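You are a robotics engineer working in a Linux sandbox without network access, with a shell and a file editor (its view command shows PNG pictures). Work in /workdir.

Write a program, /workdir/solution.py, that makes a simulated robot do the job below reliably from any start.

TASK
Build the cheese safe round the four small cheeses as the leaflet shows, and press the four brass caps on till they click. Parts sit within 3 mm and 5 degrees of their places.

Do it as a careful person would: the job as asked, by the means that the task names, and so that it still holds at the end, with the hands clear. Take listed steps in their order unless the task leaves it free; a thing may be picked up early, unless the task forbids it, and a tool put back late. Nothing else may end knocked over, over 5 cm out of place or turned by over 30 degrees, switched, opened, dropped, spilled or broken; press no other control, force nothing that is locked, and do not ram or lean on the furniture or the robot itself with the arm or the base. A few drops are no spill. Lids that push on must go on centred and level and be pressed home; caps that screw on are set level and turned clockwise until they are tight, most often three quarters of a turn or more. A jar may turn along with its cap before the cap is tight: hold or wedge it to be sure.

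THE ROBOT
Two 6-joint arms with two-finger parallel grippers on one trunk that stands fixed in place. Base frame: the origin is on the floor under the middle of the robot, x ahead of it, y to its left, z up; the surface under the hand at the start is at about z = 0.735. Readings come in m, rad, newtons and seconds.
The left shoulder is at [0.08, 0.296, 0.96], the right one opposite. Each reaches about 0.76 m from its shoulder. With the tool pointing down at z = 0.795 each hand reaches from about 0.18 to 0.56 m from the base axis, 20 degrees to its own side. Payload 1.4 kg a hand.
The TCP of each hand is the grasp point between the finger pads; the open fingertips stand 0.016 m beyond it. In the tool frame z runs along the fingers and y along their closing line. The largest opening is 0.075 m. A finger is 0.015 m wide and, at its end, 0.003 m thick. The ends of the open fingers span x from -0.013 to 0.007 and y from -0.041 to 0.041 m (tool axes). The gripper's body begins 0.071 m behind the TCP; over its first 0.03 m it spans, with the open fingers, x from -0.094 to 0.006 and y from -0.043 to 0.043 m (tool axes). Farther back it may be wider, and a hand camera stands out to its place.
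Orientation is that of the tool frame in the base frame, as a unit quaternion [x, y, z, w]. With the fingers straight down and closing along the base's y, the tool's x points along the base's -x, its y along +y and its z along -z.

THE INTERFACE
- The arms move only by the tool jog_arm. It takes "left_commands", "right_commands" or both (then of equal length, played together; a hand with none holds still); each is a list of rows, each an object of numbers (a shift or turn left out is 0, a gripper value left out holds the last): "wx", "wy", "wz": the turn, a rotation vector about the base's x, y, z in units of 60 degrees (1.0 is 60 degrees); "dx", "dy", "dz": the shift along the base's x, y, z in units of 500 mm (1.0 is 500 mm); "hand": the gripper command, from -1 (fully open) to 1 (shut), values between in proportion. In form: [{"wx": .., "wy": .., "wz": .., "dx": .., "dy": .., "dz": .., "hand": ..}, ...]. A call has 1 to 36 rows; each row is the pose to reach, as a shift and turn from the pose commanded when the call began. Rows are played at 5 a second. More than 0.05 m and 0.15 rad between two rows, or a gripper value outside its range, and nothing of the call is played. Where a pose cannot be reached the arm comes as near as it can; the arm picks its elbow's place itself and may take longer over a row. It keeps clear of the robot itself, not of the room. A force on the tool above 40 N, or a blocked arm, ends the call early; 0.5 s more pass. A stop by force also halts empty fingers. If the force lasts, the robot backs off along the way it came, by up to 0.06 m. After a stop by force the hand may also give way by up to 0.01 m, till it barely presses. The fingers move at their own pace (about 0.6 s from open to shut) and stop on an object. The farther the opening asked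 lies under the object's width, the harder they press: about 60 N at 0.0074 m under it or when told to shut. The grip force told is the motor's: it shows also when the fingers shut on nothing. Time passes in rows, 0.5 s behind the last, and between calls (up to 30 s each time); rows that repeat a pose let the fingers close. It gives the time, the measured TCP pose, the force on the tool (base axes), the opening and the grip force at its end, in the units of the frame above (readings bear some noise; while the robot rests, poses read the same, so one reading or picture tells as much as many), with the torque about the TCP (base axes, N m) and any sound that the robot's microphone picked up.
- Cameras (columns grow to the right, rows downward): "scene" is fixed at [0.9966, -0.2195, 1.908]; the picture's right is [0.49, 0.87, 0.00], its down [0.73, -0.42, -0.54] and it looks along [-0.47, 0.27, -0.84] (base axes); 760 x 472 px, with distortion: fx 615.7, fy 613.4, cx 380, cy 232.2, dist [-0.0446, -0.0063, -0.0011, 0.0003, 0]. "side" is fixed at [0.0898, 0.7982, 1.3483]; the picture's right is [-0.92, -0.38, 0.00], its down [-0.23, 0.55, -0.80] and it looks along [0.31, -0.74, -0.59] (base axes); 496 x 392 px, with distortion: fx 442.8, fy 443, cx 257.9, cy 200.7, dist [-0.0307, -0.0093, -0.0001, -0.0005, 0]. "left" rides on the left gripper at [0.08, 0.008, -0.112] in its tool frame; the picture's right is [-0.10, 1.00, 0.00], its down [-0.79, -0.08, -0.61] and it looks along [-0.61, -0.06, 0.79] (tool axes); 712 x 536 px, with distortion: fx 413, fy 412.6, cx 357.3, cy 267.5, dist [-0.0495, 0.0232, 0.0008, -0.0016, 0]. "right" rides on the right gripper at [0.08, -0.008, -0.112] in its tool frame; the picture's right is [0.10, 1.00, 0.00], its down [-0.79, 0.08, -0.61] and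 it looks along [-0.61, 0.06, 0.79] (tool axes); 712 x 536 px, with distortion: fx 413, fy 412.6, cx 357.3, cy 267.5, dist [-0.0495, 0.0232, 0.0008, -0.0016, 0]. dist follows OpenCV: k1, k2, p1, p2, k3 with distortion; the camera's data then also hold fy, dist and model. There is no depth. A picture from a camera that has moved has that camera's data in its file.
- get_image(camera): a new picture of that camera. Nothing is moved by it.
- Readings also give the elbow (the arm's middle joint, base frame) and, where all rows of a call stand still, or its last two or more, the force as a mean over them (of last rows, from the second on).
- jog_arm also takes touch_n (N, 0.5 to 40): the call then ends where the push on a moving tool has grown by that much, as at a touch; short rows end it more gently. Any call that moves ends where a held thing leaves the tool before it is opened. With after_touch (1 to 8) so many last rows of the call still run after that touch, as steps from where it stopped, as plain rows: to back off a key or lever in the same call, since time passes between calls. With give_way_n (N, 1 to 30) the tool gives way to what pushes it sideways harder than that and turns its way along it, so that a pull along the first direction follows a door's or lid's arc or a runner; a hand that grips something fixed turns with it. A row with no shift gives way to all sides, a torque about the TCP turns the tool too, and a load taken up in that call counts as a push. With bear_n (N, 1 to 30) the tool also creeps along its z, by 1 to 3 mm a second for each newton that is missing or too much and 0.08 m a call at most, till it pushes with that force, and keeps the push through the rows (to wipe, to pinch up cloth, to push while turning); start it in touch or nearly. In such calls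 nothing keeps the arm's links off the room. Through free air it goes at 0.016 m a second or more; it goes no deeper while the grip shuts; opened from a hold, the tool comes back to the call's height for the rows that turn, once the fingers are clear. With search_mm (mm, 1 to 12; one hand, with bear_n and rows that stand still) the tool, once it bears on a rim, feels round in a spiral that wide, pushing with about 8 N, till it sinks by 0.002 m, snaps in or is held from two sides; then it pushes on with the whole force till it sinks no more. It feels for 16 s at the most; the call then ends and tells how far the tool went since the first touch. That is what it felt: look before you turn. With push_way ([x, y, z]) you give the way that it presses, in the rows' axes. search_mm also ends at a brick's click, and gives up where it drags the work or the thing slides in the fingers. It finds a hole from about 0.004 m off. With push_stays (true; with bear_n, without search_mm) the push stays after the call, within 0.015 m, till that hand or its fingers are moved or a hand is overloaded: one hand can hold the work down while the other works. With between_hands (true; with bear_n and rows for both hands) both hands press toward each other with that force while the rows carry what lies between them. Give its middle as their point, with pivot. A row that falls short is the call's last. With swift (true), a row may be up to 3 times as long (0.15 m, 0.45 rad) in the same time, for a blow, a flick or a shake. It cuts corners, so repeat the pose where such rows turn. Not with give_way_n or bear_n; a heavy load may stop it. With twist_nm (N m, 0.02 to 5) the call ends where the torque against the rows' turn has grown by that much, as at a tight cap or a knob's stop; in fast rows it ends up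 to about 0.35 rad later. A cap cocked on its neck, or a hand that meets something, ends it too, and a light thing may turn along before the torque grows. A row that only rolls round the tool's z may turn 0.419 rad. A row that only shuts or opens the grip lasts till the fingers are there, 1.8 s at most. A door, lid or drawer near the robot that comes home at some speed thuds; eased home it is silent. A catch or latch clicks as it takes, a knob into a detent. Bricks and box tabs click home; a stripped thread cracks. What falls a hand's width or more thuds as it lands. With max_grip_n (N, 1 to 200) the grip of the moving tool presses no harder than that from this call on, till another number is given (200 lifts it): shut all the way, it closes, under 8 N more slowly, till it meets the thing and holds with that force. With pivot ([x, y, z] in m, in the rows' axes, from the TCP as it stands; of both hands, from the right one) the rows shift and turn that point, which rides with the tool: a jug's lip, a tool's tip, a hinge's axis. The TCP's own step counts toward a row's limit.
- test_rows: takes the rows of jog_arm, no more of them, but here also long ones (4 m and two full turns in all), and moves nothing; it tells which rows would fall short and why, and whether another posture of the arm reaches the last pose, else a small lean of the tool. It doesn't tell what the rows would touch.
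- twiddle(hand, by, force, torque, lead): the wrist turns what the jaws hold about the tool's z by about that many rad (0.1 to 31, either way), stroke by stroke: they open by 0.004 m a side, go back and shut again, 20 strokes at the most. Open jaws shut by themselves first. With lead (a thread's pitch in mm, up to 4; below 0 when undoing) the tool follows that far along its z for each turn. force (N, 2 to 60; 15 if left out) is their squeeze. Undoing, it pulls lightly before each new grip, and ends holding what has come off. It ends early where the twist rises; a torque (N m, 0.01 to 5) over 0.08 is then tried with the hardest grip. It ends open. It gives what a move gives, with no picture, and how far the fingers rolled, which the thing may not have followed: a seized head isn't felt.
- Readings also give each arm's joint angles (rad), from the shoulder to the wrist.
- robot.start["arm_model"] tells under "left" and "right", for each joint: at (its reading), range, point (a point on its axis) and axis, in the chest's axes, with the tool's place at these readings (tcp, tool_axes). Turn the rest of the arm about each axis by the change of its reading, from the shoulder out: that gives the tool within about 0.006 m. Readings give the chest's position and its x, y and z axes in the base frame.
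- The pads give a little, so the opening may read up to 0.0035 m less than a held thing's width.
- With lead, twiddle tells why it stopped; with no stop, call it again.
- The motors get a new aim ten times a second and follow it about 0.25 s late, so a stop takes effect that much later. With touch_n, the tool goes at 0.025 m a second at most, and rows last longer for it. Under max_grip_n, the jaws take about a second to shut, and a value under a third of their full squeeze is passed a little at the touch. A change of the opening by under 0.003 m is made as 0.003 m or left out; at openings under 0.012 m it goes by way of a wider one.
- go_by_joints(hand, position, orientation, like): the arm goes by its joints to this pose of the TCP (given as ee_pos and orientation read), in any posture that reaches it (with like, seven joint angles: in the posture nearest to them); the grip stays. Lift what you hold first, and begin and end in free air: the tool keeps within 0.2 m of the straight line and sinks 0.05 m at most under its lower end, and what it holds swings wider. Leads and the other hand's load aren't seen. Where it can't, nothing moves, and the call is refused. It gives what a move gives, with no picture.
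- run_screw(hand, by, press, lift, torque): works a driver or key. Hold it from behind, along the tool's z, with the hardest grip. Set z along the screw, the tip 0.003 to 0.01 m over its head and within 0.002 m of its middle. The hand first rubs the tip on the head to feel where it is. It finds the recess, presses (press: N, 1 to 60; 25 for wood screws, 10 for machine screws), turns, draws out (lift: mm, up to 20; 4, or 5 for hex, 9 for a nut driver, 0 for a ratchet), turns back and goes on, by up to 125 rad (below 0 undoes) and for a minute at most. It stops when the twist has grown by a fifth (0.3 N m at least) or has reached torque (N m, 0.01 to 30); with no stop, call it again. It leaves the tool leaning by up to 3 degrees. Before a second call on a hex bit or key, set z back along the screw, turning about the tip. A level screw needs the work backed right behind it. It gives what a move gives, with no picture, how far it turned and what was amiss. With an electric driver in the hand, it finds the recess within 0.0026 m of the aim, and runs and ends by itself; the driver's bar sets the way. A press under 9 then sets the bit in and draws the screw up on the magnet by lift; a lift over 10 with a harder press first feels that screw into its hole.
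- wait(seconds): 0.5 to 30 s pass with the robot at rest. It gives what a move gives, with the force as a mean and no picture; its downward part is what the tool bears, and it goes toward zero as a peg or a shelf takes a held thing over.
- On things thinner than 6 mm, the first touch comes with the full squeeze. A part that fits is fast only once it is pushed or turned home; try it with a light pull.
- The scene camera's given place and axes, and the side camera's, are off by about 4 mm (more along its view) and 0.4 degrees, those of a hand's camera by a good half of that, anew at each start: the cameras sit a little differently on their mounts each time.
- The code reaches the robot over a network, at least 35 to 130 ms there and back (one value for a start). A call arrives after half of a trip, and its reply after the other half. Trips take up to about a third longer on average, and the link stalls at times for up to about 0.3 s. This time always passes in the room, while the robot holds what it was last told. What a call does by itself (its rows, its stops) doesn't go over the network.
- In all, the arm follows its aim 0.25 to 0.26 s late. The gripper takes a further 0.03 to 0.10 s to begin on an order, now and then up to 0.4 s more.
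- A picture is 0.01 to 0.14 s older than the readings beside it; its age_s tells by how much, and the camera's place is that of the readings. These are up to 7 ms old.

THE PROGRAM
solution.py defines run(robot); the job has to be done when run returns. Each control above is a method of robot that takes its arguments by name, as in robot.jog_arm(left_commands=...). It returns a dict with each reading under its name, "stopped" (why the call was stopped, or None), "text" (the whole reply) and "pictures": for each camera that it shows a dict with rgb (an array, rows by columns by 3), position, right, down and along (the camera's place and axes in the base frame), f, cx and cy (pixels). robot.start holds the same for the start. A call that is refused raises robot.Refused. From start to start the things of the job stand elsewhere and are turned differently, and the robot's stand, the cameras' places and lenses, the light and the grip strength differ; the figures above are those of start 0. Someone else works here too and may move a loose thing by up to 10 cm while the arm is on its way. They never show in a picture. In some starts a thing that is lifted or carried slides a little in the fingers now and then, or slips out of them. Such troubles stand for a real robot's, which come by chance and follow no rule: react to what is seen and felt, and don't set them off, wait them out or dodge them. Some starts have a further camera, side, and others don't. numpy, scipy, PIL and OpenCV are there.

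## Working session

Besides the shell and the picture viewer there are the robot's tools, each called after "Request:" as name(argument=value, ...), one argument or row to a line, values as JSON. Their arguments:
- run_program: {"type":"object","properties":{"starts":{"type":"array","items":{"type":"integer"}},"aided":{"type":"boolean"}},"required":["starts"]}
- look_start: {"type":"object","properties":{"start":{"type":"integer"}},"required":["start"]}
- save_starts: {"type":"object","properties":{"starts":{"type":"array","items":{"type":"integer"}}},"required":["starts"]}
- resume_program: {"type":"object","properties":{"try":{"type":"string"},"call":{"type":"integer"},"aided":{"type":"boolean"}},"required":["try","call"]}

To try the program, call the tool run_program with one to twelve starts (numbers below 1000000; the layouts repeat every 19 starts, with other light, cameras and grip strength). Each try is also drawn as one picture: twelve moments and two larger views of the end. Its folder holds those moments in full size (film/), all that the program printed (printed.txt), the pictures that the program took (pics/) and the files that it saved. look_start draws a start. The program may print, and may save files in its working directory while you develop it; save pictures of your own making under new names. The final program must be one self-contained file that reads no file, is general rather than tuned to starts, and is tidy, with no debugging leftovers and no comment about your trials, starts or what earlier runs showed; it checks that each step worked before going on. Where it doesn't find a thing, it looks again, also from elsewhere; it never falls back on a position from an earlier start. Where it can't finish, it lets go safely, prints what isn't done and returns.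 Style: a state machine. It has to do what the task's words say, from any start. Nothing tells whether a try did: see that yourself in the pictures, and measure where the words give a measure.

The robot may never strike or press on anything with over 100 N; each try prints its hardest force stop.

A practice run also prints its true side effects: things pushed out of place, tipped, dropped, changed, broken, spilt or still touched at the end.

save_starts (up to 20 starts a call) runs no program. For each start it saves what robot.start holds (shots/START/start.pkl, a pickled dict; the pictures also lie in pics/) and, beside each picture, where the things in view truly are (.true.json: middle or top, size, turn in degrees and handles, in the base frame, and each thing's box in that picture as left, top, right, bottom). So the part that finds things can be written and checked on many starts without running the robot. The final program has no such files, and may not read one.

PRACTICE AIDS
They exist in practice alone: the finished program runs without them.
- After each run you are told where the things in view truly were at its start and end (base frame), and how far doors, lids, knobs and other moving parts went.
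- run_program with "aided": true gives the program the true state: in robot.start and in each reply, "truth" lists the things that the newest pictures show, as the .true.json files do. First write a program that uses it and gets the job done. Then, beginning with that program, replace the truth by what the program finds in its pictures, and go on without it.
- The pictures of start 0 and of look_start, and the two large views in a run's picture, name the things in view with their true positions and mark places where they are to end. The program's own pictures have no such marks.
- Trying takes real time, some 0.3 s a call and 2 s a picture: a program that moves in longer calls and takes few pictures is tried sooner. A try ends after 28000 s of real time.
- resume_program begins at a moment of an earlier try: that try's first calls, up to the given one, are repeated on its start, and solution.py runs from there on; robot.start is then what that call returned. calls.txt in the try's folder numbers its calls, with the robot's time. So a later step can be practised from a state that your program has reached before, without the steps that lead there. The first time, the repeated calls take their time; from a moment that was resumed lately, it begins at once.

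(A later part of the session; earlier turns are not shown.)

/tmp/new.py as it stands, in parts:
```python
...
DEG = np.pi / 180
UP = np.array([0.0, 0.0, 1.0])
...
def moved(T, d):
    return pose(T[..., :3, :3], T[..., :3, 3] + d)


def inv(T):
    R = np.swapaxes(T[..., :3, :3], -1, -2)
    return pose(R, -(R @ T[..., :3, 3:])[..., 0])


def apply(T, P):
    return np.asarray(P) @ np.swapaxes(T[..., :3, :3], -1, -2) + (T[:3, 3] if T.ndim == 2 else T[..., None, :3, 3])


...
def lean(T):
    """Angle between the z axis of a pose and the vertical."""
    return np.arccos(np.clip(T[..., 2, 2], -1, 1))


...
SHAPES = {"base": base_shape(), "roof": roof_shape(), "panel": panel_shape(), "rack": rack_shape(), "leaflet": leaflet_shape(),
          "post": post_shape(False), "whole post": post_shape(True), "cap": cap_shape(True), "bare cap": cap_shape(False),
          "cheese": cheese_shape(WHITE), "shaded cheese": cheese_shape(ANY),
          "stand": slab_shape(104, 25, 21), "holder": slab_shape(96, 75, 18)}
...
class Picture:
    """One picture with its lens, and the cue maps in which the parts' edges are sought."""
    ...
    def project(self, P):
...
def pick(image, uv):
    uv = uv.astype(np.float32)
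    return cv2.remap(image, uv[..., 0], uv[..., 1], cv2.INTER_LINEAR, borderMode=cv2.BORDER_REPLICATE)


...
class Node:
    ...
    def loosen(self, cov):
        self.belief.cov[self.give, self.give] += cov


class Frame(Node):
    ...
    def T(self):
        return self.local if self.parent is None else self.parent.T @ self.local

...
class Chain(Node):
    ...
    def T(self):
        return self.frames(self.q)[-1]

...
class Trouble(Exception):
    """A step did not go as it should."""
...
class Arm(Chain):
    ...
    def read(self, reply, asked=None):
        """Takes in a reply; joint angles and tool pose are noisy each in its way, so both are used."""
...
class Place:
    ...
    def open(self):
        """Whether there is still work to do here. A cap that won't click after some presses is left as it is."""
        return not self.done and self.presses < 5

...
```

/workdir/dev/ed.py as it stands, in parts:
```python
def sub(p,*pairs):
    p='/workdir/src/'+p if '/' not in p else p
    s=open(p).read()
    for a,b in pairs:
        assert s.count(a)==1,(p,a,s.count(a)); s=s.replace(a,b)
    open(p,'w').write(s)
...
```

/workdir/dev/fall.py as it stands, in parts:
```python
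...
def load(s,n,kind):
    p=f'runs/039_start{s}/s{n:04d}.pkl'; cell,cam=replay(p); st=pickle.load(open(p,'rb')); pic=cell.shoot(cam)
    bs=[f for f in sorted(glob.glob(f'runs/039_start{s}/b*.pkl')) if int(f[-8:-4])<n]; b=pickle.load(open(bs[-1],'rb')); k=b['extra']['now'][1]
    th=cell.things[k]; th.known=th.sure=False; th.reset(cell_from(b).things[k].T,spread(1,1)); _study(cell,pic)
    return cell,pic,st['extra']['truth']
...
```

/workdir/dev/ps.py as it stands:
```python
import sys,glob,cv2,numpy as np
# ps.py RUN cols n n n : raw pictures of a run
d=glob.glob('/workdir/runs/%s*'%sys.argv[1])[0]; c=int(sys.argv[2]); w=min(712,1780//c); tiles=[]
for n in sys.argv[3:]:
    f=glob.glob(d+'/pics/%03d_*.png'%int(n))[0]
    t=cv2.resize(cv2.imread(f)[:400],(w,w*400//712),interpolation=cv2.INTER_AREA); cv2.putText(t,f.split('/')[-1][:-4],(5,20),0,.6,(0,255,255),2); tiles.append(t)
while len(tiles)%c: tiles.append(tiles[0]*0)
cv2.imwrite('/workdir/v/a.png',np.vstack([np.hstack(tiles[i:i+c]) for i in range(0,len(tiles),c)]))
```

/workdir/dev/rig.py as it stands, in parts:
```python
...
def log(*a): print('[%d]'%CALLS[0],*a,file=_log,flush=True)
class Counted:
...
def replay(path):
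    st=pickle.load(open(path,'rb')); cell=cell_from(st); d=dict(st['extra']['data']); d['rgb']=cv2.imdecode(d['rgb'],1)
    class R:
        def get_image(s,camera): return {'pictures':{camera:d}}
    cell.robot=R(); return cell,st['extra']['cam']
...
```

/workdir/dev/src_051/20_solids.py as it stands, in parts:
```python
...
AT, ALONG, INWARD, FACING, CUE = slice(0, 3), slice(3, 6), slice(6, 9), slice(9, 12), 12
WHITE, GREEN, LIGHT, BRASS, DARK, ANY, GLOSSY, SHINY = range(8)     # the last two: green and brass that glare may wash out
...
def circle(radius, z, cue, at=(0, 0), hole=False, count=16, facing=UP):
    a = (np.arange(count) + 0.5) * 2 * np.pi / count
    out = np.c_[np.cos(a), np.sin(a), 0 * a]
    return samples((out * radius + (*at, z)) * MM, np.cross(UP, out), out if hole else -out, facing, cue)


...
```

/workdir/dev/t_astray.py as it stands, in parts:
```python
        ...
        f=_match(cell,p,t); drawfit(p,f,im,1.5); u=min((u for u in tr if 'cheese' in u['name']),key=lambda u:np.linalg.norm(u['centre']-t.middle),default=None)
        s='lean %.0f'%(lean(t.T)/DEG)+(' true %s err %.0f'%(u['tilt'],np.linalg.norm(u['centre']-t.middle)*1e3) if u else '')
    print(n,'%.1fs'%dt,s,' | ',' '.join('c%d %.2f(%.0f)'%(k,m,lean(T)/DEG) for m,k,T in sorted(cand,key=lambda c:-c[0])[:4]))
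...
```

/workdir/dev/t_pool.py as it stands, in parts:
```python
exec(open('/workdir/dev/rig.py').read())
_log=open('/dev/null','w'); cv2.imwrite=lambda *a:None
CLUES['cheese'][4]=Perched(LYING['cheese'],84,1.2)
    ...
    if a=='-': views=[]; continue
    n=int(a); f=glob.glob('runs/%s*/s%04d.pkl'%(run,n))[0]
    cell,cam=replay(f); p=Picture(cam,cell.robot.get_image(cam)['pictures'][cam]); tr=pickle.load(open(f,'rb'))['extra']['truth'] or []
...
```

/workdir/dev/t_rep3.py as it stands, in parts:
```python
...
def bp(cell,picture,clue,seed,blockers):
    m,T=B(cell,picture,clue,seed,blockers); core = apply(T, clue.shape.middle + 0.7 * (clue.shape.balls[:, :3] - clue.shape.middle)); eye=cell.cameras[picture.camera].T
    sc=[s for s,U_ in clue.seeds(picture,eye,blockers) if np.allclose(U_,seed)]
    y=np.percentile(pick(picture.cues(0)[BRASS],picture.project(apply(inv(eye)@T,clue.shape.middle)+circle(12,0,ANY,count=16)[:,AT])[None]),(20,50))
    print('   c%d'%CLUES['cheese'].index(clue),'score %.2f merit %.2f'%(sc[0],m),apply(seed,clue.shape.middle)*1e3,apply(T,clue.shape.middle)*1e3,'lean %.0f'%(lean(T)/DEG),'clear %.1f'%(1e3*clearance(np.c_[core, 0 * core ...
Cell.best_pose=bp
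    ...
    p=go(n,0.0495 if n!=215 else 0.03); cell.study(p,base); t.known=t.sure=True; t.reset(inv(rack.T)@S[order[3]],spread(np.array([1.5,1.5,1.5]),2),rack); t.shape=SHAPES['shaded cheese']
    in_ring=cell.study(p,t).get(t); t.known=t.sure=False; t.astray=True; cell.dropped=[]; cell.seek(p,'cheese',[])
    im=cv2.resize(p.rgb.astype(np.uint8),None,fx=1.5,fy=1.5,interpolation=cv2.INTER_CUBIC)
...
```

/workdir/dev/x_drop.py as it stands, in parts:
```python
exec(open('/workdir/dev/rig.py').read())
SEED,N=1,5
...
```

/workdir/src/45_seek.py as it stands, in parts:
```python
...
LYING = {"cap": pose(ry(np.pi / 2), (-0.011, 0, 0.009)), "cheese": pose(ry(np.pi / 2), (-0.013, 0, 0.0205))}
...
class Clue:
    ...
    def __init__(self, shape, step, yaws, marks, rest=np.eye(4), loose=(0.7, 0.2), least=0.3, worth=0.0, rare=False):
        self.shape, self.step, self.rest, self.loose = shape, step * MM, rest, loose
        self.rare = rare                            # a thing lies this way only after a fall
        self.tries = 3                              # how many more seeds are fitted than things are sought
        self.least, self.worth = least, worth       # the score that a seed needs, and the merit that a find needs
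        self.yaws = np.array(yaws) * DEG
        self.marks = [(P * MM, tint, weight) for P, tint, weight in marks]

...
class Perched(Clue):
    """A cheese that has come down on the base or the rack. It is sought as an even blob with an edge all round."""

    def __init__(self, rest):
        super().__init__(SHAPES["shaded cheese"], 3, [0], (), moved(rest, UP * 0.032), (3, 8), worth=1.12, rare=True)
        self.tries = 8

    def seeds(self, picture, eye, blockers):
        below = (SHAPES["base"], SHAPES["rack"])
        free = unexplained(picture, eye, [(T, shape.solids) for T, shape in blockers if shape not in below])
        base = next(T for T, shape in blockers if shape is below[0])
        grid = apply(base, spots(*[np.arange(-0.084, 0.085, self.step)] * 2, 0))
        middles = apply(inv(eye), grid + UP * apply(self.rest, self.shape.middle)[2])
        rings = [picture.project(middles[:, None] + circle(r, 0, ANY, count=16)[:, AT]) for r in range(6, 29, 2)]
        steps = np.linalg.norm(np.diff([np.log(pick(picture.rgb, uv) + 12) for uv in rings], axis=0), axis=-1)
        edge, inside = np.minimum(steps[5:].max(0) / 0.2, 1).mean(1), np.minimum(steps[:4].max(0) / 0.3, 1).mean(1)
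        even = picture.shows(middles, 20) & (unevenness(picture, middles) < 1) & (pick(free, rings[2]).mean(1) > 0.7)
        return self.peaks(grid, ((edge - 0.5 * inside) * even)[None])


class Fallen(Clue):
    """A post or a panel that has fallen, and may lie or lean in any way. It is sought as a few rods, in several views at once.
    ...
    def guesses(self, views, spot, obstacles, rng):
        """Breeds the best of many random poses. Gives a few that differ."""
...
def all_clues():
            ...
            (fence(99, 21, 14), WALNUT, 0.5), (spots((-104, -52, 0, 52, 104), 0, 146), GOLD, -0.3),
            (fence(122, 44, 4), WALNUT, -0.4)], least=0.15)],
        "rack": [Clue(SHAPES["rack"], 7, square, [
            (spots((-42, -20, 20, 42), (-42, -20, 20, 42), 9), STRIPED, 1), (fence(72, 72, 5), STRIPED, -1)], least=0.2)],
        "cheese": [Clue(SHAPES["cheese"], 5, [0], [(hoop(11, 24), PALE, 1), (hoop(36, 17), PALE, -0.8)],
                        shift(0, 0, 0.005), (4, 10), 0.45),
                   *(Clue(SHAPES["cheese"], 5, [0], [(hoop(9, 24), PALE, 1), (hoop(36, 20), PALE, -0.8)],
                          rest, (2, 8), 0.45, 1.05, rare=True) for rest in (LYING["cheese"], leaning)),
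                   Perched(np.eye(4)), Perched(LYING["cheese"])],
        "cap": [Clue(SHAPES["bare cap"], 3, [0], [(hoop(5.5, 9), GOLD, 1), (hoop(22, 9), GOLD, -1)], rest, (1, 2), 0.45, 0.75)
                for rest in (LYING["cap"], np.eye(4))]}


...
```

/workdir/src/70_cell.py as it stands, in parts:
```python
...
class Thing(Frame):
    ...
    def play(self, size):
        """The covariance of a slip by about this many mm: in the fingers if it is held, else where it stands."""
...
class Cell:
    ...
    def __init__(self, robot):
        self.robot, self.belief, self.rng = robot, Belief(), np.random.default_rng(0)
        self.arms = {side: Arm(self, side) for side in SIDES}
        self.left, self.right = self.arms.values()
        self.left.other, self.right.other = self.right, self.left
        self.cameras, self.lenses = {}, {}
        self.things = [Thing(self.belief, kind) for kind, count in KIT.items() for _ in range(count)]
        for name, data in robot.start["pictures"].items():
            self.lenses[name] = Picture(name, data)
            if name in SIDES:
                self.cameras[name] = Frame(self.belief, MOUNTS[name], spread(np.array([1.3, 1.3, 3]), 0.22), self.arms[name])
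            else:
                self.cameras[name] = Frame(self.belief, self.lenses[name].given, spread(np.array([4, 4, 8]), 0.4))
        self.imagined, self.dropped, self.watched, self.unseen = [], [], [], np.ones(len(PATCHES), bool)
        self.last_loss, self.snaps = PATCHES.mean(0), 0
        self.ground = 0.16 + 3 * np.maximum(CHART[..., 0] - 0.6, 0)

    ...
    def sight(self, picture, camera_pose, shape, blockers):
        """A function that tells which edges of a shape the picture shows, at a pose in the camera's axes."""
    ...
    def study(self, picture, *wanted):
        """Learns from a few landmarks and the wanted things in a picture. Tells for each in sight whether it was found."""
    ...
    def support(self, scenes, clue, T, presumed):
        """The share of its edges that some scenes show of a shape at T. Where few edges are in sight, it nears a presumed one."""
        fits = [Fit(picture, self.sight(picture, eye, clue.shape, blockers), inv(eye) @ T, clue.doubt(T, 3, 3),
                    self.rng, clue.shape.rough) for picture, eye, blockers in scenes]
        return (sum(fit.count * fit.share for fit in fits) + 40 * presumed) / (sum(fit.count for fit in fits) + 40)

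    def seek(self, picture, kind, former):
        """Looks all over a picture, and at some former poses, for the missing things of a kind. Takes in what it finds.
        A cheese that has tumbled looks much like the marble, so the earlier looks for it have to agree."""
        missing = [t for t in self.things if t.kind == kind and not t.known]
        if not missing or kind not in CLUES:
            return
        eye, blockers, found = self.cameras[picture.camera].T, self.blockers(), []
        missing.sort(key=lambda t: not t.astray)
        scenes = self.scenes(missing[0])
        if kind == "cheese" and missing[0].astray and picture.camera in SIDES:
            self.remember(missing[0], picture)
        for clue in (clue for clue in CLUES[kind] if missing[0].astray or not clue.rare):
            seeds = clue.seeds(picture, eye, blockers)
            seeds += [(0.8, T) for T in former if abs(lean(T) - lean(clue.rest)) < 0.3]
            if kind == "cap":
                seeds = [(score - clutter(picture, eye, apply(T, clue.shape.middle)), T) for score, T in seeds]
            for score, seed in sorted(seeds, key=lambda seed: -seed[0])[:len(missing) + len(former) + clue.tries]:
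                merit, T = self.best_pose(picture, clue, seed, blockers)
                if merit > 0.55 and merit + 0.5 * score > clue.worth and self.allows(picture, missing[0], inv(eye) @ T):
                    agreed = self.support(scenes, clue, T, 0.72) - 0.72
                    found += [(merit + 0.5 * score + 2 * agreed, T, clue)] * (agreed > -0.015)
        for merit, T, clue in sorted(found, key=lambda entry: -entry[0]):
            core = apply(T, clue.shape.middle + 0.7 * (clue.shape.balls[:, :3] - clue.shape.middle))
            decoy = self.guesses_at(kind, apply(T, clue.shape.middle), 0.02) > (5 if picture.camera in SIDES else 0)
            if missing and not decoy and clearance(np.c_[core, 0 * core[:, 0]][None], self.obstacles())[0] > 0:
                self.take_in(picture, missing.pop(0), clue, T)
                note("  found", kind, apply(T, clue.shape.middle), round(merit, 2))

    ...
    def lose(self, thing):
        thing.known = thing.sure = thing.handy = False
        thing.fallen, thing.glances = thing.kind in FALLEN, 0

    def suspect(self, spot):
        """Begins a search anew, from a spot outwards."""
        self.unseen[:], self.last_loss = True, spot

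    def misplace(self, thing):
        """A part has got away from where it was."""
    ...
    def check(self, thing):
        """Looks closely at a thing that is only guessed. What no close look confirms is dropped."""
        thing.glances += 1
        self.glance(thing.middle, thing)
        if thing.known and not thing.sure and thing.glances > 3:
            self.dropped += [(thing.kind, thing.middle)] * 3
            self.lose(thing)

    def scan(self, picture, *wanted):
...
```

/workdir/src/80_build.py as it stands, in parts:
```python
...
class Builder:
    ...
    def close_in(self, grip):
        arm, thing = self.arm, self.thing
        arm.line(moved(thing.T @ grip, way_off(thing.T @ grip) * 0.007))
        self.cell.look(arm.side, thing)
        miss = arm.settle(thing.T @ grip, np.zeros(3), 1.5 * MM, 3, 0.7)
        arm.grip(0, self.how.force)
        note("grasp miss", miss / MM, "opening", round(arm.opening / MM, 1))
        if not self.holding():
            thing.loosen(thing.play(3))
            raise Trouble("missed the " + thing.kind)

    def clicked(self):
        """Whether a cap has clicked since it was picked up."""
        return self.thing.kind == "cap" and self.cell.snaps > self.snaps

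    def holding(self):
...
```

```bash
cd /workdir && cat > /tmp/e.py <<'EOF'
import sys; sys.path.insert(0,'/workdir/dev')
from ed import *
sub('70_cell.py',('''                    found += [(merit + 0.5 * score + 2 * agreed, T, clue)] * (agreed > -0.015)
''','''                    if agreed > -0.015:
                        found.append((merit + 0.5 * score + 2 * agreed, T, clue))
'''),('''        """The share of its edges that some scenes show of a shape at T. Where few edges are in sight, it nears a presumed one."""''',
'''        """The share of its edges that some scenes show of a shape at T; near a presumed share where few are in sight."""'''))
EOF
python3 /tmp/e.py && python3 dev/assemble.py /tmp/new.py; cat > dev/t_seq.py <<'EOF'
exec(open('/workdir/dev/rig.py').read())
_log=open('/dev/null','w'); cv2.imwrite=lambda *a:None
views=[]
for a in sys.argv[1:]:
    if '_' in a: run=a; continue
    if a=='-': views=[]; print(); continue
    n=int(a); f=glob.glob('runs/%s*/s%04d.pkl'%(run,n))[0]
    cell,cam=replay(f); p=Picture(cam,cell.robot.get_image(cam)['pictures'][cam]); tr=pickle.load(open(f,'rb'))['extra']['truth'] or []
    t=next(t for t in cell.things if t.kind=='cheese' and (t.astray or not t.home and not t.hand)); t.known=t.sure=False; t.astray=True; cell.dropped=[]
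    t.views=[(q,e,{cell.arms[s]:v for s,v in P.items()}) for q,e,P in views]
    cell.study(p); t0=time.process_time(); cell.seek(p,'cheese',[]); dt=time.process_time()-t0; s='none'
    views=[(q,e,{a.side:v for a,v in P.items()}) for q,e,P in t.views]
    if t.known:
        u=min((u for u in tr if 'cheese' in u['name']),key=lambda u:np.linalg.norm(u['centre']-t.middle),default=None)
        s='lean %.0f'%(lean(t.T)/DEG)+(' true %s err %.0f'%(u['tilt'],np.linalg.norm(u['centre']-t.middle)*1e3) if u else '')
    print(n,'%.1fs'%dt,s)
EOF
python3 dev/t_seq.py 060_ 205 207 209 211 227 229 265 267 353 381 - 058_ 205 207 209 211 216 - 263 264 266 268 272 - 320 322 324 326 328 330 332 334 338 340; sed -i 's/c0+220/c0+130/' dev/x_drop.py; cp dev/x_drop.py solution.py
```

```text
2707 lines; longest [128, 128, 128, 128, 128] over 128: 0 over 140: 0
once: []
205 4.3s lean 66 true 93 err 50
207 3.1s none
209 1.8s none
211 3.9s none
227 3.7s lean 92 true 93 err 10
229 2.7s lean 88 true 93 err 4
265 2.1s lean 7 true 93 err 14
267 1.9s lean 93 true 93 err 6
353 4.1s lean 96 true 93 err 1
381 3.2s none

205 4.8s lean 108 true 109 err 4
207 4.4s lean 104 true 109 err 5
209 3.7s lean 85 true 109 err 5
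211 4.0s lean 87 true 109 err 50
216 4.1s lean 73 true 109 err 4

263 2.3s lean 2 true 0 err 4
264 0.6s none
266 2.3s lean 3 true 0 err 4
268 2.6s lean 3 true 0 err 4
272 4.1s lean 3 true 0 err 3

320 2.8s lean 67 true 180 err 63
322 4.1s lean 42 true 45 err 2
324 1.8s none
326 2.4s lean 44 true 45 err 3
328 4.4s lean 42 true 45 err 4
330 3.0s lean 44 true 45 err 3
332 3.3s lean 46 true 45 err 4
334 4.7s lean 42 true 45 err 4
338 2.1s lean 43 true 45 err 2
340 3.5s lean 43 true 45 err 2
```

```bash
cd /workdir && grep -n "def base_shape" -A12 src/25_parts.py; grep -n "def oblong" -A8 src/20_solids.py; cat > /tmp/e.py <<'EOF'
import sys; sys.path.insert(0,'/workdir/dev')
from ed import *
sub('45_seek.py',('''    """A cheese that has come down on the base or the rack. It is sought as an even blob with an edge all round."""
''','''    """A cheese that has come down on the base or the rack.
    It is sought as an even blob with an edge all round; the base's own edges don't count for that."""
'''),('''        rings = [picture.project(middles[:, None] + circle(r, 0, ANY, count=16)[:, AT]) for r in range(6, 29, 2)]
        steps = np.linalg.norm(np.diff([np.log(pick(picture.rgb, uv) + 12) for uv in rings], axis=0), axis=-1)
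        edge, inside = np.minimum(steps[5:].max(0) / 0.2, 1).mean(1), np.minimum(steps[:4].max(0) / 0.3, 1).mean(1)
''','''        rings = [picture.project(middles[:, None] + circle(r, 0, ANY, count=16)[:, AT]) for r in range(6, 29, 2)]
        steps = np.linalg.norm(np.diff([np.log(pick(picture.rgb, uv) + 12) for uv in rings], axis=0), axis=-1)
        edges, novel = below[0].edges, np.ones_like(free)
        ends = [picture.project(apply(inv(eye) @ base, edges[:, AT] + s * edges[:, ALONG])) for s in (-0.005, 0.005)]
        cv2.polylines(novel, list(np.clip(np.stack(ends, 1), -1e4, 1e4).astype(np.int32)), False, 0, 9)
        counted = np.minimum(steps[5:] / 0.2, [0.3 + 0.7 * pick(novel, (a + b) / 2) for a, b in zip(rings[5:], rings[6:])])
        edge, inside = counted.max(0).mean(1), np.minimum(steps[:4].max(0) / 0.3, 1).mean(1)
'''))
sub('80_build.py',('''            thing.loosen(thing.play(3))
            raise Trouble("missed the " + thing.kind)
''','''            thing.loosen(thing.play(3))
            if thing.astray and thing.kind == "cheese":
                self.cell.disbelieve(thing)
                self.cell.misplace(thing)
                self.resume = self.survey
            raise Trouble("missed the " + thing.kind)
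'''))
sub('70_cell.py',('''            self.dropped += [(thing.kind, thing.middle)] * 3
            self.lose(thing)
''','''            self.disbelieve(thing)
'''),('''    def suspect(self, spot):''','''    def disbelieve(self, thing):
        """What was taken for a thing may be something else; the spot counts against later guesses."""
        self.dropped += [(thing.kind, thing.middle)] * 3
        self.lose(thing)

    def suspect(self, spot):'''))
EOF
python3 /tmp/e.py && python3 dev/t_seq.py 060_ 205 207 209 211 227 229 265 267 353 381 - 058_ 205 207 209 211 216 - 263 264 266 268 272 - 320 322 324 326 | tr '\n' ';'; echo; python3 dev/t_pool.py 060_ 205 211 229 267 | cut -c1-70;  python3 dev/t_rep3.py | awk '/taken|turned/ || ($5>0.7)' | cut -c1-120
```

```text
19:def base_shape():
20-    slab = Solid(np.array([(*(c * r), z) for c in CORNERS for r, z in ((88, 0), (90, 2.6), (90, 27.8), (89.8, BASE_TOP))]) * MM)
21-    sockets = [oblong(6.35, 6.35, BASE_TOP, WHITE, at=SOCKET * c, hole=True, pitch=2.5) for c in CORNERS]
22-    brim = line((90, -90, 27), (90, 90, 27), -UP, (1, 0, 0), DARK, 12)
23-    return Shape([box(90, 90, (0, BASE_TOP - RECESS))]
24-                 + [box(90, (56.5 * s, 90 * s), (0, BASE_TOP)) for s in (1, -1)]
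25-                 + [box((56.5 * s, 90 * s), 90, (0, BASE_TOP)) for s in (1, -1)],
26-                 [oblong(56.5, 56.5, BASE_TOP, LIGHT, hole=True, pitch=7)] + sockets + all_round([brim]), [(slab, WHITE)])
27-
28-
29-def rack_shape():
30-    middles = np.arange(-5, 6) * 10.4
31-    slats = np.vstack([line((-55, y, DECK), (55, y, DECK), (0, -1, 0), UP, LIGHT if y < 55 else ANY, 9) for y in middles + 3.5])
63:def oblong(half_x, half_y, z, cue, at=(0, 0), hole=False, pitch=5.0):
64-    """Samples round a level rectangle that faces up, or round a hole in such a face."""
65-    K = np.c_[CORNERS * (half_x, half_y) + at, np.full(4, z)]
66-    return np.vstack([line(a, b, np.cross(UP, b - a) * (-1 if hole else 1), UP, cue, pitch)
67-                      for a, b in zip(K, np.roll(K, -1, 0))])
68-
69-
70-def circle(radius, z, cue, at=(0, 0), hole=False, count=16, facing=UP):
71-    a = (np.arange(count) + 0.5) * 2 * np.pi / count
205 4.5s lean 114 true 93 err 50;207 3.1s none;209 1.9s none;211 4.0s lean 97 true 93 err 8;227 3.8s lean 92 true 93 err 9;229 2.7s lean 89 true 93 err 4;265 2.1s lean 92 true 93 err 17;267 1.8s lean 92 true 93 err 8;353 3.8s lean 92 true 93 err 2;381 2.7s none;;205 4.5s lean 62 true 109 err 43;207 4.2s lean 104 true 109 err 5;209 3.5s lean 85 true 109 err 5;211 3.8s lean 102 true 109 err 5;216 3.8s lean 73 true 109 err 4;;263 2.1s lean 2 true 0 err 4;264 0.6s none;266 1.9s lean 4 true 0 err 4;268 2.3s lean 4 true 0 err 6;272 3.9s lean 2 true 0 err 3;;320 2.7s lean 64 true 180 err 61;322 3.9s lean 42 true 45 err 2;324 1.5s none;326 2.4s lean 44 true 45 err 3;
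turned 0.23541512825169966
   c3 score 0.64 merit 0.72 [447.88 112.43 779.49] [448.37 108.9  776.33] lean 7 clear 1.6 True [0.2  0.36]
   c4 score 0.61 merit 0.76 [444.88 112.44 786.99] [441.8  111.06 787.29] lean 80 clear 7.0 True [0.23 0.26]
   c4 score 0.60 merit 0.81 [423.86  76.45 786.97] [425.39  80.24 785.49] lean 83 clear -0.3 True [0.45 0.47]
   c4 score 0.56 merit 0.74 [414.85  61.46 786.96] [419.35  62.2  786.72] lean 115 clear 3.5 True [0.4  0.43]
210 taken for in the ring: False | found False
   c3 score 0.76 merit 0.90 [486.81 -13.58 779.46] [479.95  -8.61 775.52] lean 12 clear -0.2 True [0.25 0.32]
   c3 score 0.72 merit 0.86 [471.81  -7.57 779.46] [474.81  -7.33 782.27] lean 12 clear 5.0 True [0.25 0.32]
   c4 score 0.77 merit 0.83 [402.84  40.47 786.95] [402.23  39.19 786.24] lean 79 clear 9.1 True [0.1  0.11]
   c4 score 0.64 merit 0.75 [402.83  25.47 786.94] [402.08  26.6  786.06] lean 78 clear 8.9 True [0.12 0.12]
213 taken for in the ring: False | found (array([475.05,  -7.38, 781.98]), 13)
   c3 score 0.76 merit 0.89 [477.79  -7.56 779.46] [476.69  -6.75 780.01] lean 12 clear 3.1 True [0.36 0.46]
   c4 score 0.74 merit 0.78 [465.79  -7.55 786.96] [468.75 -10.25 789.56] lean 97 clear 8.8 True [0.38 0.47]
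   c4 score 0.73 merit 0.73 [399.81  22.49 786.95] [398.45  23.06 787.7 ] lean 70 clear 10.1 True [0.18 0.2 ]
   c4 score 0.65 merit 0.81 [474.79 -19.56 786.96] [472.29 -10.1  786.18] lean 89 clear 5.7 True [0.37 0.44]
   c4 score 0.61 merit 0.81 [399.82  37.49 786.95] [399.5   33.64 782.92] lean 70 clear 5.4 True [0.17 0.19]
215 taken for in the ring: False | found (array([476.28,  -7.  , 780.54]), 13)
   c3 score 0.75 merit 0.77 [471.82  -4.56 779.46] [475.4   -7.36 781.49] lean 11 clear 4.6 True [0.32 0.83]
221 taken for in the ring: False | found (array([475.43,  -8.54, 780.33]), 12)
   c4 score 0.63 merit 0.79 [423.9   85.49 786.98] [425.74  85.34 782.03] lean 84 clear 0.5 True [0.45 0.47]
233 taken for in the ring: False | found False
   c1 score 0.91 merit 0.85 [ 490.  -140.   755.5] [ 480.62 -135.91  754.8 ] lean 93 clear 18.4 True [0.27 0.45]
   c1 score 0.57 merit 0.91 [ 475.  -150.   755.5] [ 480.19 -138.06  752.55] lean 93 clear 16.0 True [0.27 0.44]
   c1 score 0.47 merit 0.83 [ 495.  -120.   755.5] [ 480.88 -133.14  757.71] lean 87 clear 21.8 True [0.27 0.46]
   c2 score 0.47 merit 0.75 [ 495.19 -120.    757.19] [ 480.12 -130.97  759.25] lean 44 clear 24.8 True [0.27 0.58]
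   c4 score 0.61 merit 0.76 [426.92  79.45 786.98] [428.24  81.72 784.27] lean 86 clear -2.6 True [0.45 0.49]
247 taken for in the ring: False | found FalseTraceback (most recent call last):
  File "/workdir/dev/t_pool.py", line 3, in <module>
    CLUES['cheese'][4]=Perched(LYING['cheese'],84,1.2)
                       ~~~~~~~^^^^^^^^^^^^^^^^^^^^^^^^
TypeError: Perched.__init__() takes 2 positional arguments but 4 were given
```

```bash
cd /workdir && cat > /tmp/e.py <<'EOF'
import sys; sys.path.insert(0,'/workdir/dev')
from ed import *
sub('45_seek.py',('''    def __init__(self, rest):
        super().__init__(SHAPES["shaded cheese"], 3, [0], (), moved(rest, UP * 0.032), (3, 8), worth=1.12, rare=True)''','''    def __init__(self, rest, tilt):
        super().__init__(SHAPES["shaded cheese"], 3, [0], (), moved(rest, UP * 0.031), (2.5, tilt), worth=1.1, rare=True)'''),
('Perched(np.eye(4)), Perched(LYING["cheese"])','Perched(np.eye(4), 8), Perched(LYING["cheese"], 3)'))
EOF
python3 /tmp/e.py; sed -i '/^CLUES/d' dev/t_pool.py; sed -i 's/t.astray=True; cell.dropped=\[\]; cell.seek/t.astray=True; t.views=t.views if n<240 else []; cell.dropped=[]; cell.seek/' dev/t_rep3.py
(python3 dev/t_seq.py 060_ 205 207 209 211 227 229 265 267 353 381 - 058_ 205 207 209 211 216 - 263 264 266 268 272 - 320 322 324 326 | tr '\n' ';' > /tmp/a1 &) ; (python3 dev/t_rep3.py | awk '/taken|turned/ || ($5>0.72)' | cut -c1-120 > /tmp/a2 &);  python3 dev/t_pool.py 060_ 205 211 229 267 | cut -c1-70; sleep 60; cat /tmp/a1; echo; cat /tmp/a2
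```

```text
205 left true (array([ 0.4 , -0.01,  0.78]), 93)
  c4 sc 0.64 m 0.75 err   3 lean  89 clear  6.7 un 0.37 | 
  c4 sc 0.70 m 0.72 err  86 lean  87 clear 10.5 un 0.69 | 
  c3 sc 0.82 m 0.63 err  51 lean   3 clear  4.3 un 0.06 | 
  c3 sc 0.69 m 0.67 err  88 lean  15 clear  4.2 un 0.39 | 
  c4 sc 0.74 m 0.62 err 138 lean  87 clear  7.3 un 0.22 | 
  c4 sc 0.60 m 0.69 err 122 lean  87 clear  6.3 un 0.68 | 
211 left true (array([ 0.4 , -0.01,  0.78]), 93)
  c3 sc 0.74 m 0.70 err   4 lean   7 clear  6.8 un 0.22 | 0.58/59
  c4 sc 0.67 m 0.68 err   7 lean  92 clear  9.0 un 0.22 | 0.64/58
  c4 sc 0.58 m 0.61 err  14 lean  91 clear  8.2 un 0.32 | 0.57/58
  c4 sc 0.60 m 0.59 err  62 lean  87 clear  9.3 un 0.32 | 0.22/58
229 right true (array([ 0.4 , -0.01,  0.78]), 93)
  c4 sc 0.71 m 0.88 err   4 lean  89 clear  6.3 un 0.21 | 0.62/58 0.73
  c1 sc 0.50 m 0.93 err 274 lean 101 clear 40.0 un 1.22 | 0.46/42 0.00
  c4 sc 0.64 m 0.78 err  76 lean  86 clear  9.5 un 0.88 | 0.59/42 0.62
  c3 sc 0.71 m 0.66 err   5 lean   5 clear  4.9 un 0.23 | 0.63/58 0.70
  c4 sc 0.80 m 0.58 err  37 lean  88 clear  8.6 un 0.14 | 0.48/58 0.45
  c4 sc 0.66 m 0.62 err 100 lean  88 clear 12.7 un 0.52 | 0.26/48 0.51
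267 left true (array([ 0.4 , -0.01,  0.78]), 93)
  c4 sc 0.67 m 0.80 err   4 lean  90 clear  7.1 un 0.21 | 0.68/58 0.73
  c4 sc 0.79 m 0.65 err  39 lean  90 clear  9.3 un 0.08 | 0.42/58 0.43
  c4 sc 0.64 m 0.72 err  98 lean  87 clear  9.6 un 0.30 | 0.46/47 0.67
  c3 sc 0.79 m 0.59 err  41 lean   9 clear  3.6 un 0.06 | 0.46/59 0.69
  c4 sc 0.52 m 0.68 err 129 lean  88 clear -1.8 un 0.42 | 0.60/11 0.42
  c4 sc 0.56 m 0.59 err  75 lean  90 clear  8.5 un 0.41 | 0.41/58 0.50

turned 0.23541512825169966
210 taken for in the ring: False | found False
   c3 score 0.81 merit 0.90 [486.81 -13.58 778.46] [479.84  -8.64 775.63] lean 11 clear -0.1 True [0.26 0.32]
   c3 score 0.74 merit 0.88 [471.81  -7.57 778.46] [475.3   -7.44 781.6 ] lean 12 clear 4.7 True [0.25 0.32]
   c3 score 0.54 merit 0.73 [483.82   1.42 778.46] [478.49  -7.61 777.97] lean 12 clear 1.2 True [0.24 0.31]
213 taken for in the ring: False | found (array([475.29,  -7.43, 781.66]), 13)
   c3 score 0.76 merit 0.90 [474.8   -4.56 778.46] [476.48  -6.83 780.21] lean 13 clear 3.3 True [0.36 0.46]
   c3 score 0.55 merit 0.73 [483.79 -16.57 778.46] [479.11  -6.3  777.75] lean 11 clear 1.2 True [0.37 0.46]
   c4 score 0.76 merit 0.84 [468.8   -7.56 785.96] [472.31  -9.85 785.99] lean 89 clear 5.5 True [0.37 0.45]
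215 taken for in the ring: False | found (array([475.83,  -7.31, 780.9 ]), 13)
   c3 score 0.67 merit 0.85 [471.83  -7.56 778.45] [475.41  -9.07 779.78] lean 11 clear 2.8 True [0.32 0.81]
221 taken for in the ring: False | found (array([475.45,  -9.37, 779.5 ]), 12)
   c4 score 0.59 merit 0.76 [423.91  85.48 785.97] [426.17  85.42 782.33] lean 87 clear 0.1 True [0.45 0.48]
233 taken for in the ring: False | found False
   c1 score 0.91 merit 0.85 [ 490.  -140.   755.5] [ 480.56 -135.99  754.65] lean 93 clear 18.4 True [0.27 0.45]
   c1 score 0.57 merit 0.87 [ 475.  -150.   755.5] [ 480.25 -137.72  752.94] lean 92 clear 16.3 True [0.27 0.44]
   c1 score 0.47 merit 0.87 [ 495.  -120.   755.5] [ 481.11 -132.92  757.9 ] lean 93 clear 22.0 True [0.27 0.47]
   c2 score 0.91 merit 0.76 [ 490.19 -140.    757.19] [ 481.46 -135.62  755.81] lean 48 clear 20.1 True [0.26 0.45]
   c2 score 0.57 merit 0.78 [ 475.19 -150.    757.19] [ 479.64 -136.35  753.64] lean 44 clear 18.6 True [0.28 0.56]
   c2 score 0.47 merit 0.76 [ 495.19 -120.    757.19] [ 480.19 -130.47  759.72] lean 42 clear 25.6 True [0.27 0.59]
   c4 score 0.77 merit 0.73 [411.91  46.45 785.95] [411.98  43.4  785.13] lean 92 clear 8.2 True [0.37 0.42]
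   c4 score 0.55 merit 0.73 [411.88  -4.55 785.92] [413.42  -0.72 784.82] lean 93 clear 7.9 True [0.18 0.36]
247 taken for in the ring: False | found (array([ 480.31, -136.37,  754.35]), 93)
```

```bash
cd /workdir && cat /tmp/a1; echo; cat > /tmp/e.py <<'EOF'
import sys; sys.path.insert(0,'/workdir/dev')
from ed import *
sub('45_seek.py',('Perched(LYING["cheese"], 3)','Perched(LYING["cheese"], 5)'),('worth=1.1,','worth=1.08,'))
sub('70_cell.py',('self.support(scenes, clue, T, 0.72) - 0.72','self.support(scenes, clue, T, 0.69) - 0.69'))
EOF
python3 /tmp/e.py; python3 dev/t_seq.py 060_ 205 207 209 211 227 229 265 267 353 381 - 058_ 205 207 209 211 216 - 263 264 266 268 272 - 320 322 324 326 | tr '\n' ';'; cp dev/x_drop.py solution.py
```

```text
205 4.9s none;207 3.3s none;209 2.0s none;211 4.1s none;227 3.8s lean 92 true 93 err 11;229 2.5s lean 89 true 93 err 4;265 2.3s lean 94 true 93 err 8;267 1.9s lean 90 true 93 err 4;353 3.8s lean 91 true 93 err 2;381 2.8s none;;205 4.4s lean 109 true 109 err 4;207 4.1s lean 104 true 109 err 5;209 3.6s lean 85 true 109 err 5;211 3.9s lean 104 true 109 err 5;216 3.9s lean 73 true 109 err 4;;263 2.0s lean 2 true 0 err 4;264 0.6s none;266 2.0s lean 3 true 0 err 4;268 2.4s lean 3 true 0 err 4;272 3.9s lean 3 true 0 err 3;;320 2.7s none;322 4.1s lean 42 true 45 err 2;324 1.7s none;326 2.5s lean 44 true 45 err 3;
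205 4.5s lean 66 true 0 err 56;207 3.2s none;209 1.9s none;211 4.0s lean 96 true 93 err 8;227 3.8s lean 92 true 93 err 10;229 2.6s lean 89 true 93 err 4;265 2.2s lean 89 true 93 err 10;267 1.9s lean 90 true 93 err 4;353 3.6s lean 91 true 93 err 2;381 2.8s none;;205 4.2s lean 108 true 109 err 4;207 4.0s lean 104 true 109 err 5;209 3.4s lean 85 true 109 err 5;211 3.7s lean 102 true 109 err 5;216 3.6s lean 73 true 109 err 4;;263 2.0s lean 2 true 0 err 4;264 0.6s none;266 1.9s lean 4 true 0 err 4;268 2.2s lean 3 true 0 err 4;272 3.9s lean 3 true 0 err 3;;320 2.5s lean 79 true 0 err 49;322 3.7s lean 42 true 45 err 2;324 1.4s none;326 2.2s lean 44 true 45 err 3;
```

Request:
resume_program(
  try="054_start918273",
  call=199,
  aided=true,
)

```text
start 918273: the program ran to its end; ended at 809 s after 221 calls; force stops 0; side effects: none; picture: runs/061_start918273/film.png
truly, at the start (base frame, m): marble base middle [0.482, 0.047, 0.749], turned -90.0 degrees; grooved post middle [0.613, 0.35, 0.815], turned -93.0 degrees; grooved post middle [0.611, 0.298, 0.815], turned -93.0 degrees; grooved post middle [0.608, 0.246, 0.815], turned -93.0 degrees; grooved post middle [0.606, 0.194, 0.815], turned -93.0 degrees; slatted rack middle [0.571, -0.136, 0.759], turned -90.0 degrees; small round cheese middle [0.353, 0.105, 0.756], turned -151.0 degrees; small round cheese middle [0.44, 0.175, 0.748], turned -174.0 degrees; small round cheese middle [0.305, 0.174, 0.756], turned 83.0 degrees; small round cheese middle [0.33, -0.058, 0.756], turned 120.0 degrees; mesh panel middle [0.333, 0.287, 0.794], turned -90.0 degrees; mesh panel middle [0.383, 0.287, 0.794], turned -90.0 degrees; mesh panel middle [0.433, 0.287, 0.794], turned -90.0 degrees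; mesh panel middle [0.483, 0.287, 0.794], turned -90.0 degrees; green roof middle [0.408, -0.308, 0.759], turned 89.0 degrees; brass acorn cap middle [0.36, -0.129, 0.744], turned 23.0 degrees
truly, at the end (base frame, m): marble base middle [0.482, 0.047, 0.749], turned -90.0 degrees; grooved post middle [0.613, 0.35, 0.815], turned -93.0 degrees; grooved post middle [0.611, 0.298, 0.815], turned -93.0 degrees; grooved post middle [0.608, 0.246, 0.815], turned -93.0 degrees; grooved post middle [0.606, 0.194, 0.815], turned -93.0 degrees; slatted rack middle [0.482, 0.047, 0.781], turned -89.0 degrees; small round cheese middle [0.45, 0.076, 0.78], turned 65.0 degrees; small round cheese middle [0.452, 0.014, 0.78], turned 52.0 degrees; small round cheese middle [0.511, 0.078, 0.78], turned -123.0 degrees; small round cheese middle [0.512, 0.017, 0.78], turned 135.0 degrees; mesh panel middle [0.333, 0.287, 0.794], turned -90.0 degrees; mesh panel middle [0.383, 0.287, 0.794], turned -90.0 degrees; mesh panel middle [0.433, 0.287, 0.794], turned -90.0 degrees; mesh panel middle [0.483, 0.287, 0.794], turned -90.0 degrees; green roof middle [0.408, -0.308, 0.759], turned 89.0 degrees; brass acorn cap middle [0.36, -0.129, 0.744], turned 23.0 degrees
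drop 0 [-22.65 -25.17   0.  ] [([0.452, 0.075, 0.78], 0), ([0.316, -0.012, 0.756], 180), ([0.511, 0.078, 0.78], 0), ([0.512, 0.017, 0.78], 0)]
  -> 2 38 calls [([0.452, 0.075, 0.78], 0), ([0.451, 0.014, 0.78], 180), ([0.511, 0.078, 0.78], 0), ([0.512, 0.017, 0.78], 0)]
drop 1 [-16.05 -10.49   0.  ] [([0.448, 0.076, 0.78], 0), ([0.451, 0.014, 0.78], 180), ([0.511, 0.078, 0.78], 0), ([0.512, 0.017, 0.78], 0)]
T 260 the cheese sits askew
  -> 2 38 calls [([0.451, 0.075, 0.78], 0), ([0.451, 0.014, 0.78], 180), ([0.511, 0.078, 0.78], 0), ([0.512, 0.017, 0.78], 0)]
drop 2 [-16.85  26.07   0.  ] [([0.421, 0.107, 0.779], 14), ([0.451, 0.014, 0.78], 180), ([0.511, 0.078, 0.78], 0), ([0.512, 0.017, 0.78], 0)]
  -> 2 42 calls [([0.45, 0.076, 0.78], 0), ([0.451, 0.014, 0.78], 180), ([0.511, 0.078, 0.78], 0), ([0.512, 0.017, 0.78], 0)]
drop 3 [ -7.33 -10.29   0.  ] [([0.45, 0.076, 0.78], 0), ([0.449, 0.022, 0.786], 93), ([0.511, 0.078, 0.78], 0), ([0.512, 0.017, 0.78], 0)]
  -> 2 8 calls [([0.45, 0.076, 0.78], 0), ([0.449, 0.022, 0.786], 93), ([0.511, 0.078, 0.78], 0), ([0.512, 0.017, 0.78], 0)]
drop 4 [ -0.17 -24.38   0.  ] [([0.45, 0.076, 0.78], 0), ([0.394, -0.106, 0.748], 180), ([0.511, 0.078, 0.78], 0), ([0.512, 0.017, 0.78], 0)]
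  -> 2 42 calls [([0.45, 0.076, 0.78], 0), ([0.452, 0.014, 0.78], 180), ([0.511, 0.078, 0.78], 0), ([0.512, 0.017, 0.78], 0)]
```

```bash
cd /workdir && cp dev/final_051.py solution.py; grep -h "DROP\|found\|again\|mishap\|move \|reach " runs/061_*/log*.txt | cut -c1-130 | head -90
```

```text
[203] DROP 0
[205]   found cheese [ 0.32 -0.02  0.76] 1.27
[207]   again cheese [ 0.32 -0.01  0.76]
[207]   found cheese [ 0.32 -0.02  0.76] 1.5
[207] move cheese left 0.5 [ 0.32 -0.02  0.75] Place tilt 8 5 [0.45 0.01 0.77] [ 0.  0. 24.] 0.0
[210] reach True True 4.2 0.8
[243] reach True True 0.1 0.3
[253] DROP 1
[261] move cheese left 0.9 [0.45 0.07 0.77] Place tilt 19 19 [0.45 0.07 0.77] [ 0.  0. 24.] 0.0
[264] reach True True 0.0 0.2
[293] reach True True 0.1 0.4
[303] DROP 2
[312]   found cheese [0.42 0.1  0.78] 1.13
[314]   again cheese [0.42 0.1  0.78]
[314]   found cheese [0.42 0.1  0.78] 1.33
[314] move cheese left 0.7 [0.42 0.1  0.76] Place tilt 20 12 [0.45 0.07 0.77] [ 0.  0. 24.] 0.0
[317] reach True True 1.6 2.2
[348] reach True True 0.1 0.1
[358] DROP 3
[369] reach True True 0.0 0.0
[379] DROP 4
[389]   found cheese [ 0.39 -0.11  0.75] 1.33
[391]   again cheese [ 0.39 -0.11  0.75]
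[391]   found cheese [ 0.39 -0.11  0.75] 1.59
[391] move cheese left 0.7 [ 0.39 -0.11  0.74] Place tilt 12 16 [0.45 0.01 0.77] [ 0.  0. 24.] 0.0
[395] reach True True 0.7 1.2
```

```bash
cd /workdir && awk -F'[][]' '$2>=358 && $2<=368' runs/061_*/log*.txt | cut -c1-230; python3 dev/ps.py 061 3 $(ls runs/061_*/pics | grep -o '^[0-9]*' | uniq | awk '$1>=358-199-2 && $1<=0') 2>/dev/null; ls runs/061_*/ | grep -E '^[a-z]*03(59|6[0-9])' | tr '\n' ' '
```

```text
[358] DROP 3
[358] == recover
[359] == inspect
[360] look right 0.1s roof0 n171 s0.98 x1 d1.3,-0.7,0.3 r0.2
[360]    offset [ 0. -0.  0.  0. -0. -0.] ERR 4.6 4.8 -6.4 yaw -0.0 tilt 0.1/93.0
[361] look left 0.4s base0 n139 s1.00 x0 d0.0,-0.1,0.1 r0.0 | roof0 n102 s0.89 x0 d-0.0,0.0,-0.3 r0.0 | !cheese3 n56 s0.55 x2 d0.6,1.8,-0.5 r0.8 | rack0 n48 s0.87 x0 d0.0,-0.0,-0.0 r0.0 | !cheese3 n56 s0.51 x2 d0.0,1.9,0.0 r2.0 | 
[361]    offset [ 0. -0.  0. -0.  0. -0.] ERR 4.6 4.8 -6.4 yaw -0.0 tilt 0.1/93.0
[364] look left 0.2s base0 n172 s0.99 x1 d0.3,0.4,-0.1 r0.1 | rack0 n99 s0.75 x0 d0.0,-0.0,0.0 r0.0 | cheese3 n56 s0.73 x0 d-0.3,0.7,0.1 r0.6
[364]    offset [-0.26  0.67  0.15 -0.34  0.45 -0.11] ERR 4.5 5.6 -6.3 yaw -0.0 tilt 0.6/93.0
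[364] == choose
b0359.pkl b0364.pkl l0360.jpg l0361.jpg l0364.jpg l0369.jpg s0360.pkl s0361.pkl s0364.pkl s0369.pkl 
```

```bash
cd /workdir && python3 - <<'EOF'
import cv2,numpy as np
ims=[cv2.imread('runs/061_start918273/l%04d.jpg'%n) for n in (361,364,369)]
cv2.imwrite('v/a.png',np.hstack([cv2.resize(i,(640,482),interpolation=cv2.INTER_AREA) for i in ims]))
EOF
sed -n 1,75p src/75_plan.py
```

```text
# ---------------------------------------------------------------- the places in the safe

ENTRIES = {"rack": RECESS, "cheese": 3, "post": SHOULDER, "panel": POST_TOP - SHOULDER, "roof": 23, "cap": 11}


class Place:
    """Where one part belongs: a pose on a thing that is there before it."""

    fall = 0.016            # a fall this deep counts as much as a tight grip

    def __init__(self, kind, carrier, at, turn=0.0):
        self.kind, self.carrier, self.thing, self.done, self.presses = kind, carrier, None, False, 0
        self.local = pose(rz(turn), np.array(at) * MM)
        self.turns = about_z({"panel": 2, "cheese": 24, "cap": 24}.get(kind, 4))
        self.entry = ENTRIES[kind] * MM             # how high above its seat it first meets the safe
        self.proud = 0.006 * (kind == "cap")        # how high it may stand until it is pressed on
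        self.shorts = np.array({"panel": (0, 8, 16, 24, 32, 48), "cap": (0, 5)}.get(kind, (0,))) * MM
        self.near = 0.034 if kind == "panel" else 0.014                 # how high above its entry it is clear of the safe
        self.slack = {"panel": 0.056, "cap": 0.010}.get(kind, 0.004)    # from how high it goes down by itself

    @property
    def open(self):
        """Whether there is still work to do here. A cap that won't click after some presses is left as it is."""
        return not self.done and self.presses < 5

    def holds(self, thing):
        """Whether a part is in this place or over it, if only askew."""
        return np.linalg.norm((thing.T - self.seats()[0])[:2, 3]) < 0.025

    def suits(self, offset):
        """Whether a part that is off the seat by this much sits in it."""
        level = np.linalg.norm(offset[3:5]) < {"cheese": 4.5, "cap": 12}.get(self.kind, 2.2) * DEG
        return level and np.linalg.norm(offset[:2]) < 2.8 * MM and offset[2] < self.proud + 2.2 * MM

    def fill(self, thing, seat):
        self.thing, thing.home, self.done, base = thing, True, self.kind != "cap", self.carrier.thing
        if self.kind in ("post", "panel"):
            thing.reset(inv(base.T) @ seat, spread(0.3, 0.3), base)
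            base.carry(base.members + [thing])

    def empty(self):
        self.carrier.thing.carry([t for t in self.carrier.thing.members if t is not self.thing])
        self.thing.home, self.thing, self.done = False, None, False

    def seats(self):
        """The poses in which the part is right. It may be let go above them, by one of the shorts."""
        T = self.carrier.thing.T if self.carrier.thing else self.carrier.seats()[0]
        return T @ self.local @ self.turns


class Slot(Place):
    """Where a post or a panel stood at first, and can be put back."""

    def __init__(self, row, local):
        super().__init__(ROWS[row.kind][0], SimpleNamespace(thing=row), local[:3, 3] / MM, heading(local[:3, 0]))
        self.entry, self.shorts, self.near, self.slack = row.shape.high[2] - local[2, 3], np.zeros(1), 0.014, 0.005

    def fill(self, thing, seat):
        thing.reset(inv(self.carrier.thing.T) @ seat, spread(0.7, 0.6), self.carrier.thing)


def free_slots(cell, thing):
    slots = [Slot(row, local) for row in cell.known(*ROWS) for local in ROWS[row.kind][1] if ROWS[row.kind][0] == thing.kind]
    others = [t for t in cell.known(thing.kind) if t is not thing]
    return [slot for slot in slots if all(apart(slot.seats()[0], t.T)[0] > 0.03 for t in others)]


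class Station:
    """Free spots on the table, where a part is put down to be taken anew."""

    entry, shorts, fall = 0.0, np.array([1, 4, 7]) * MM, 0.003

    def __init__(self, poses):
```

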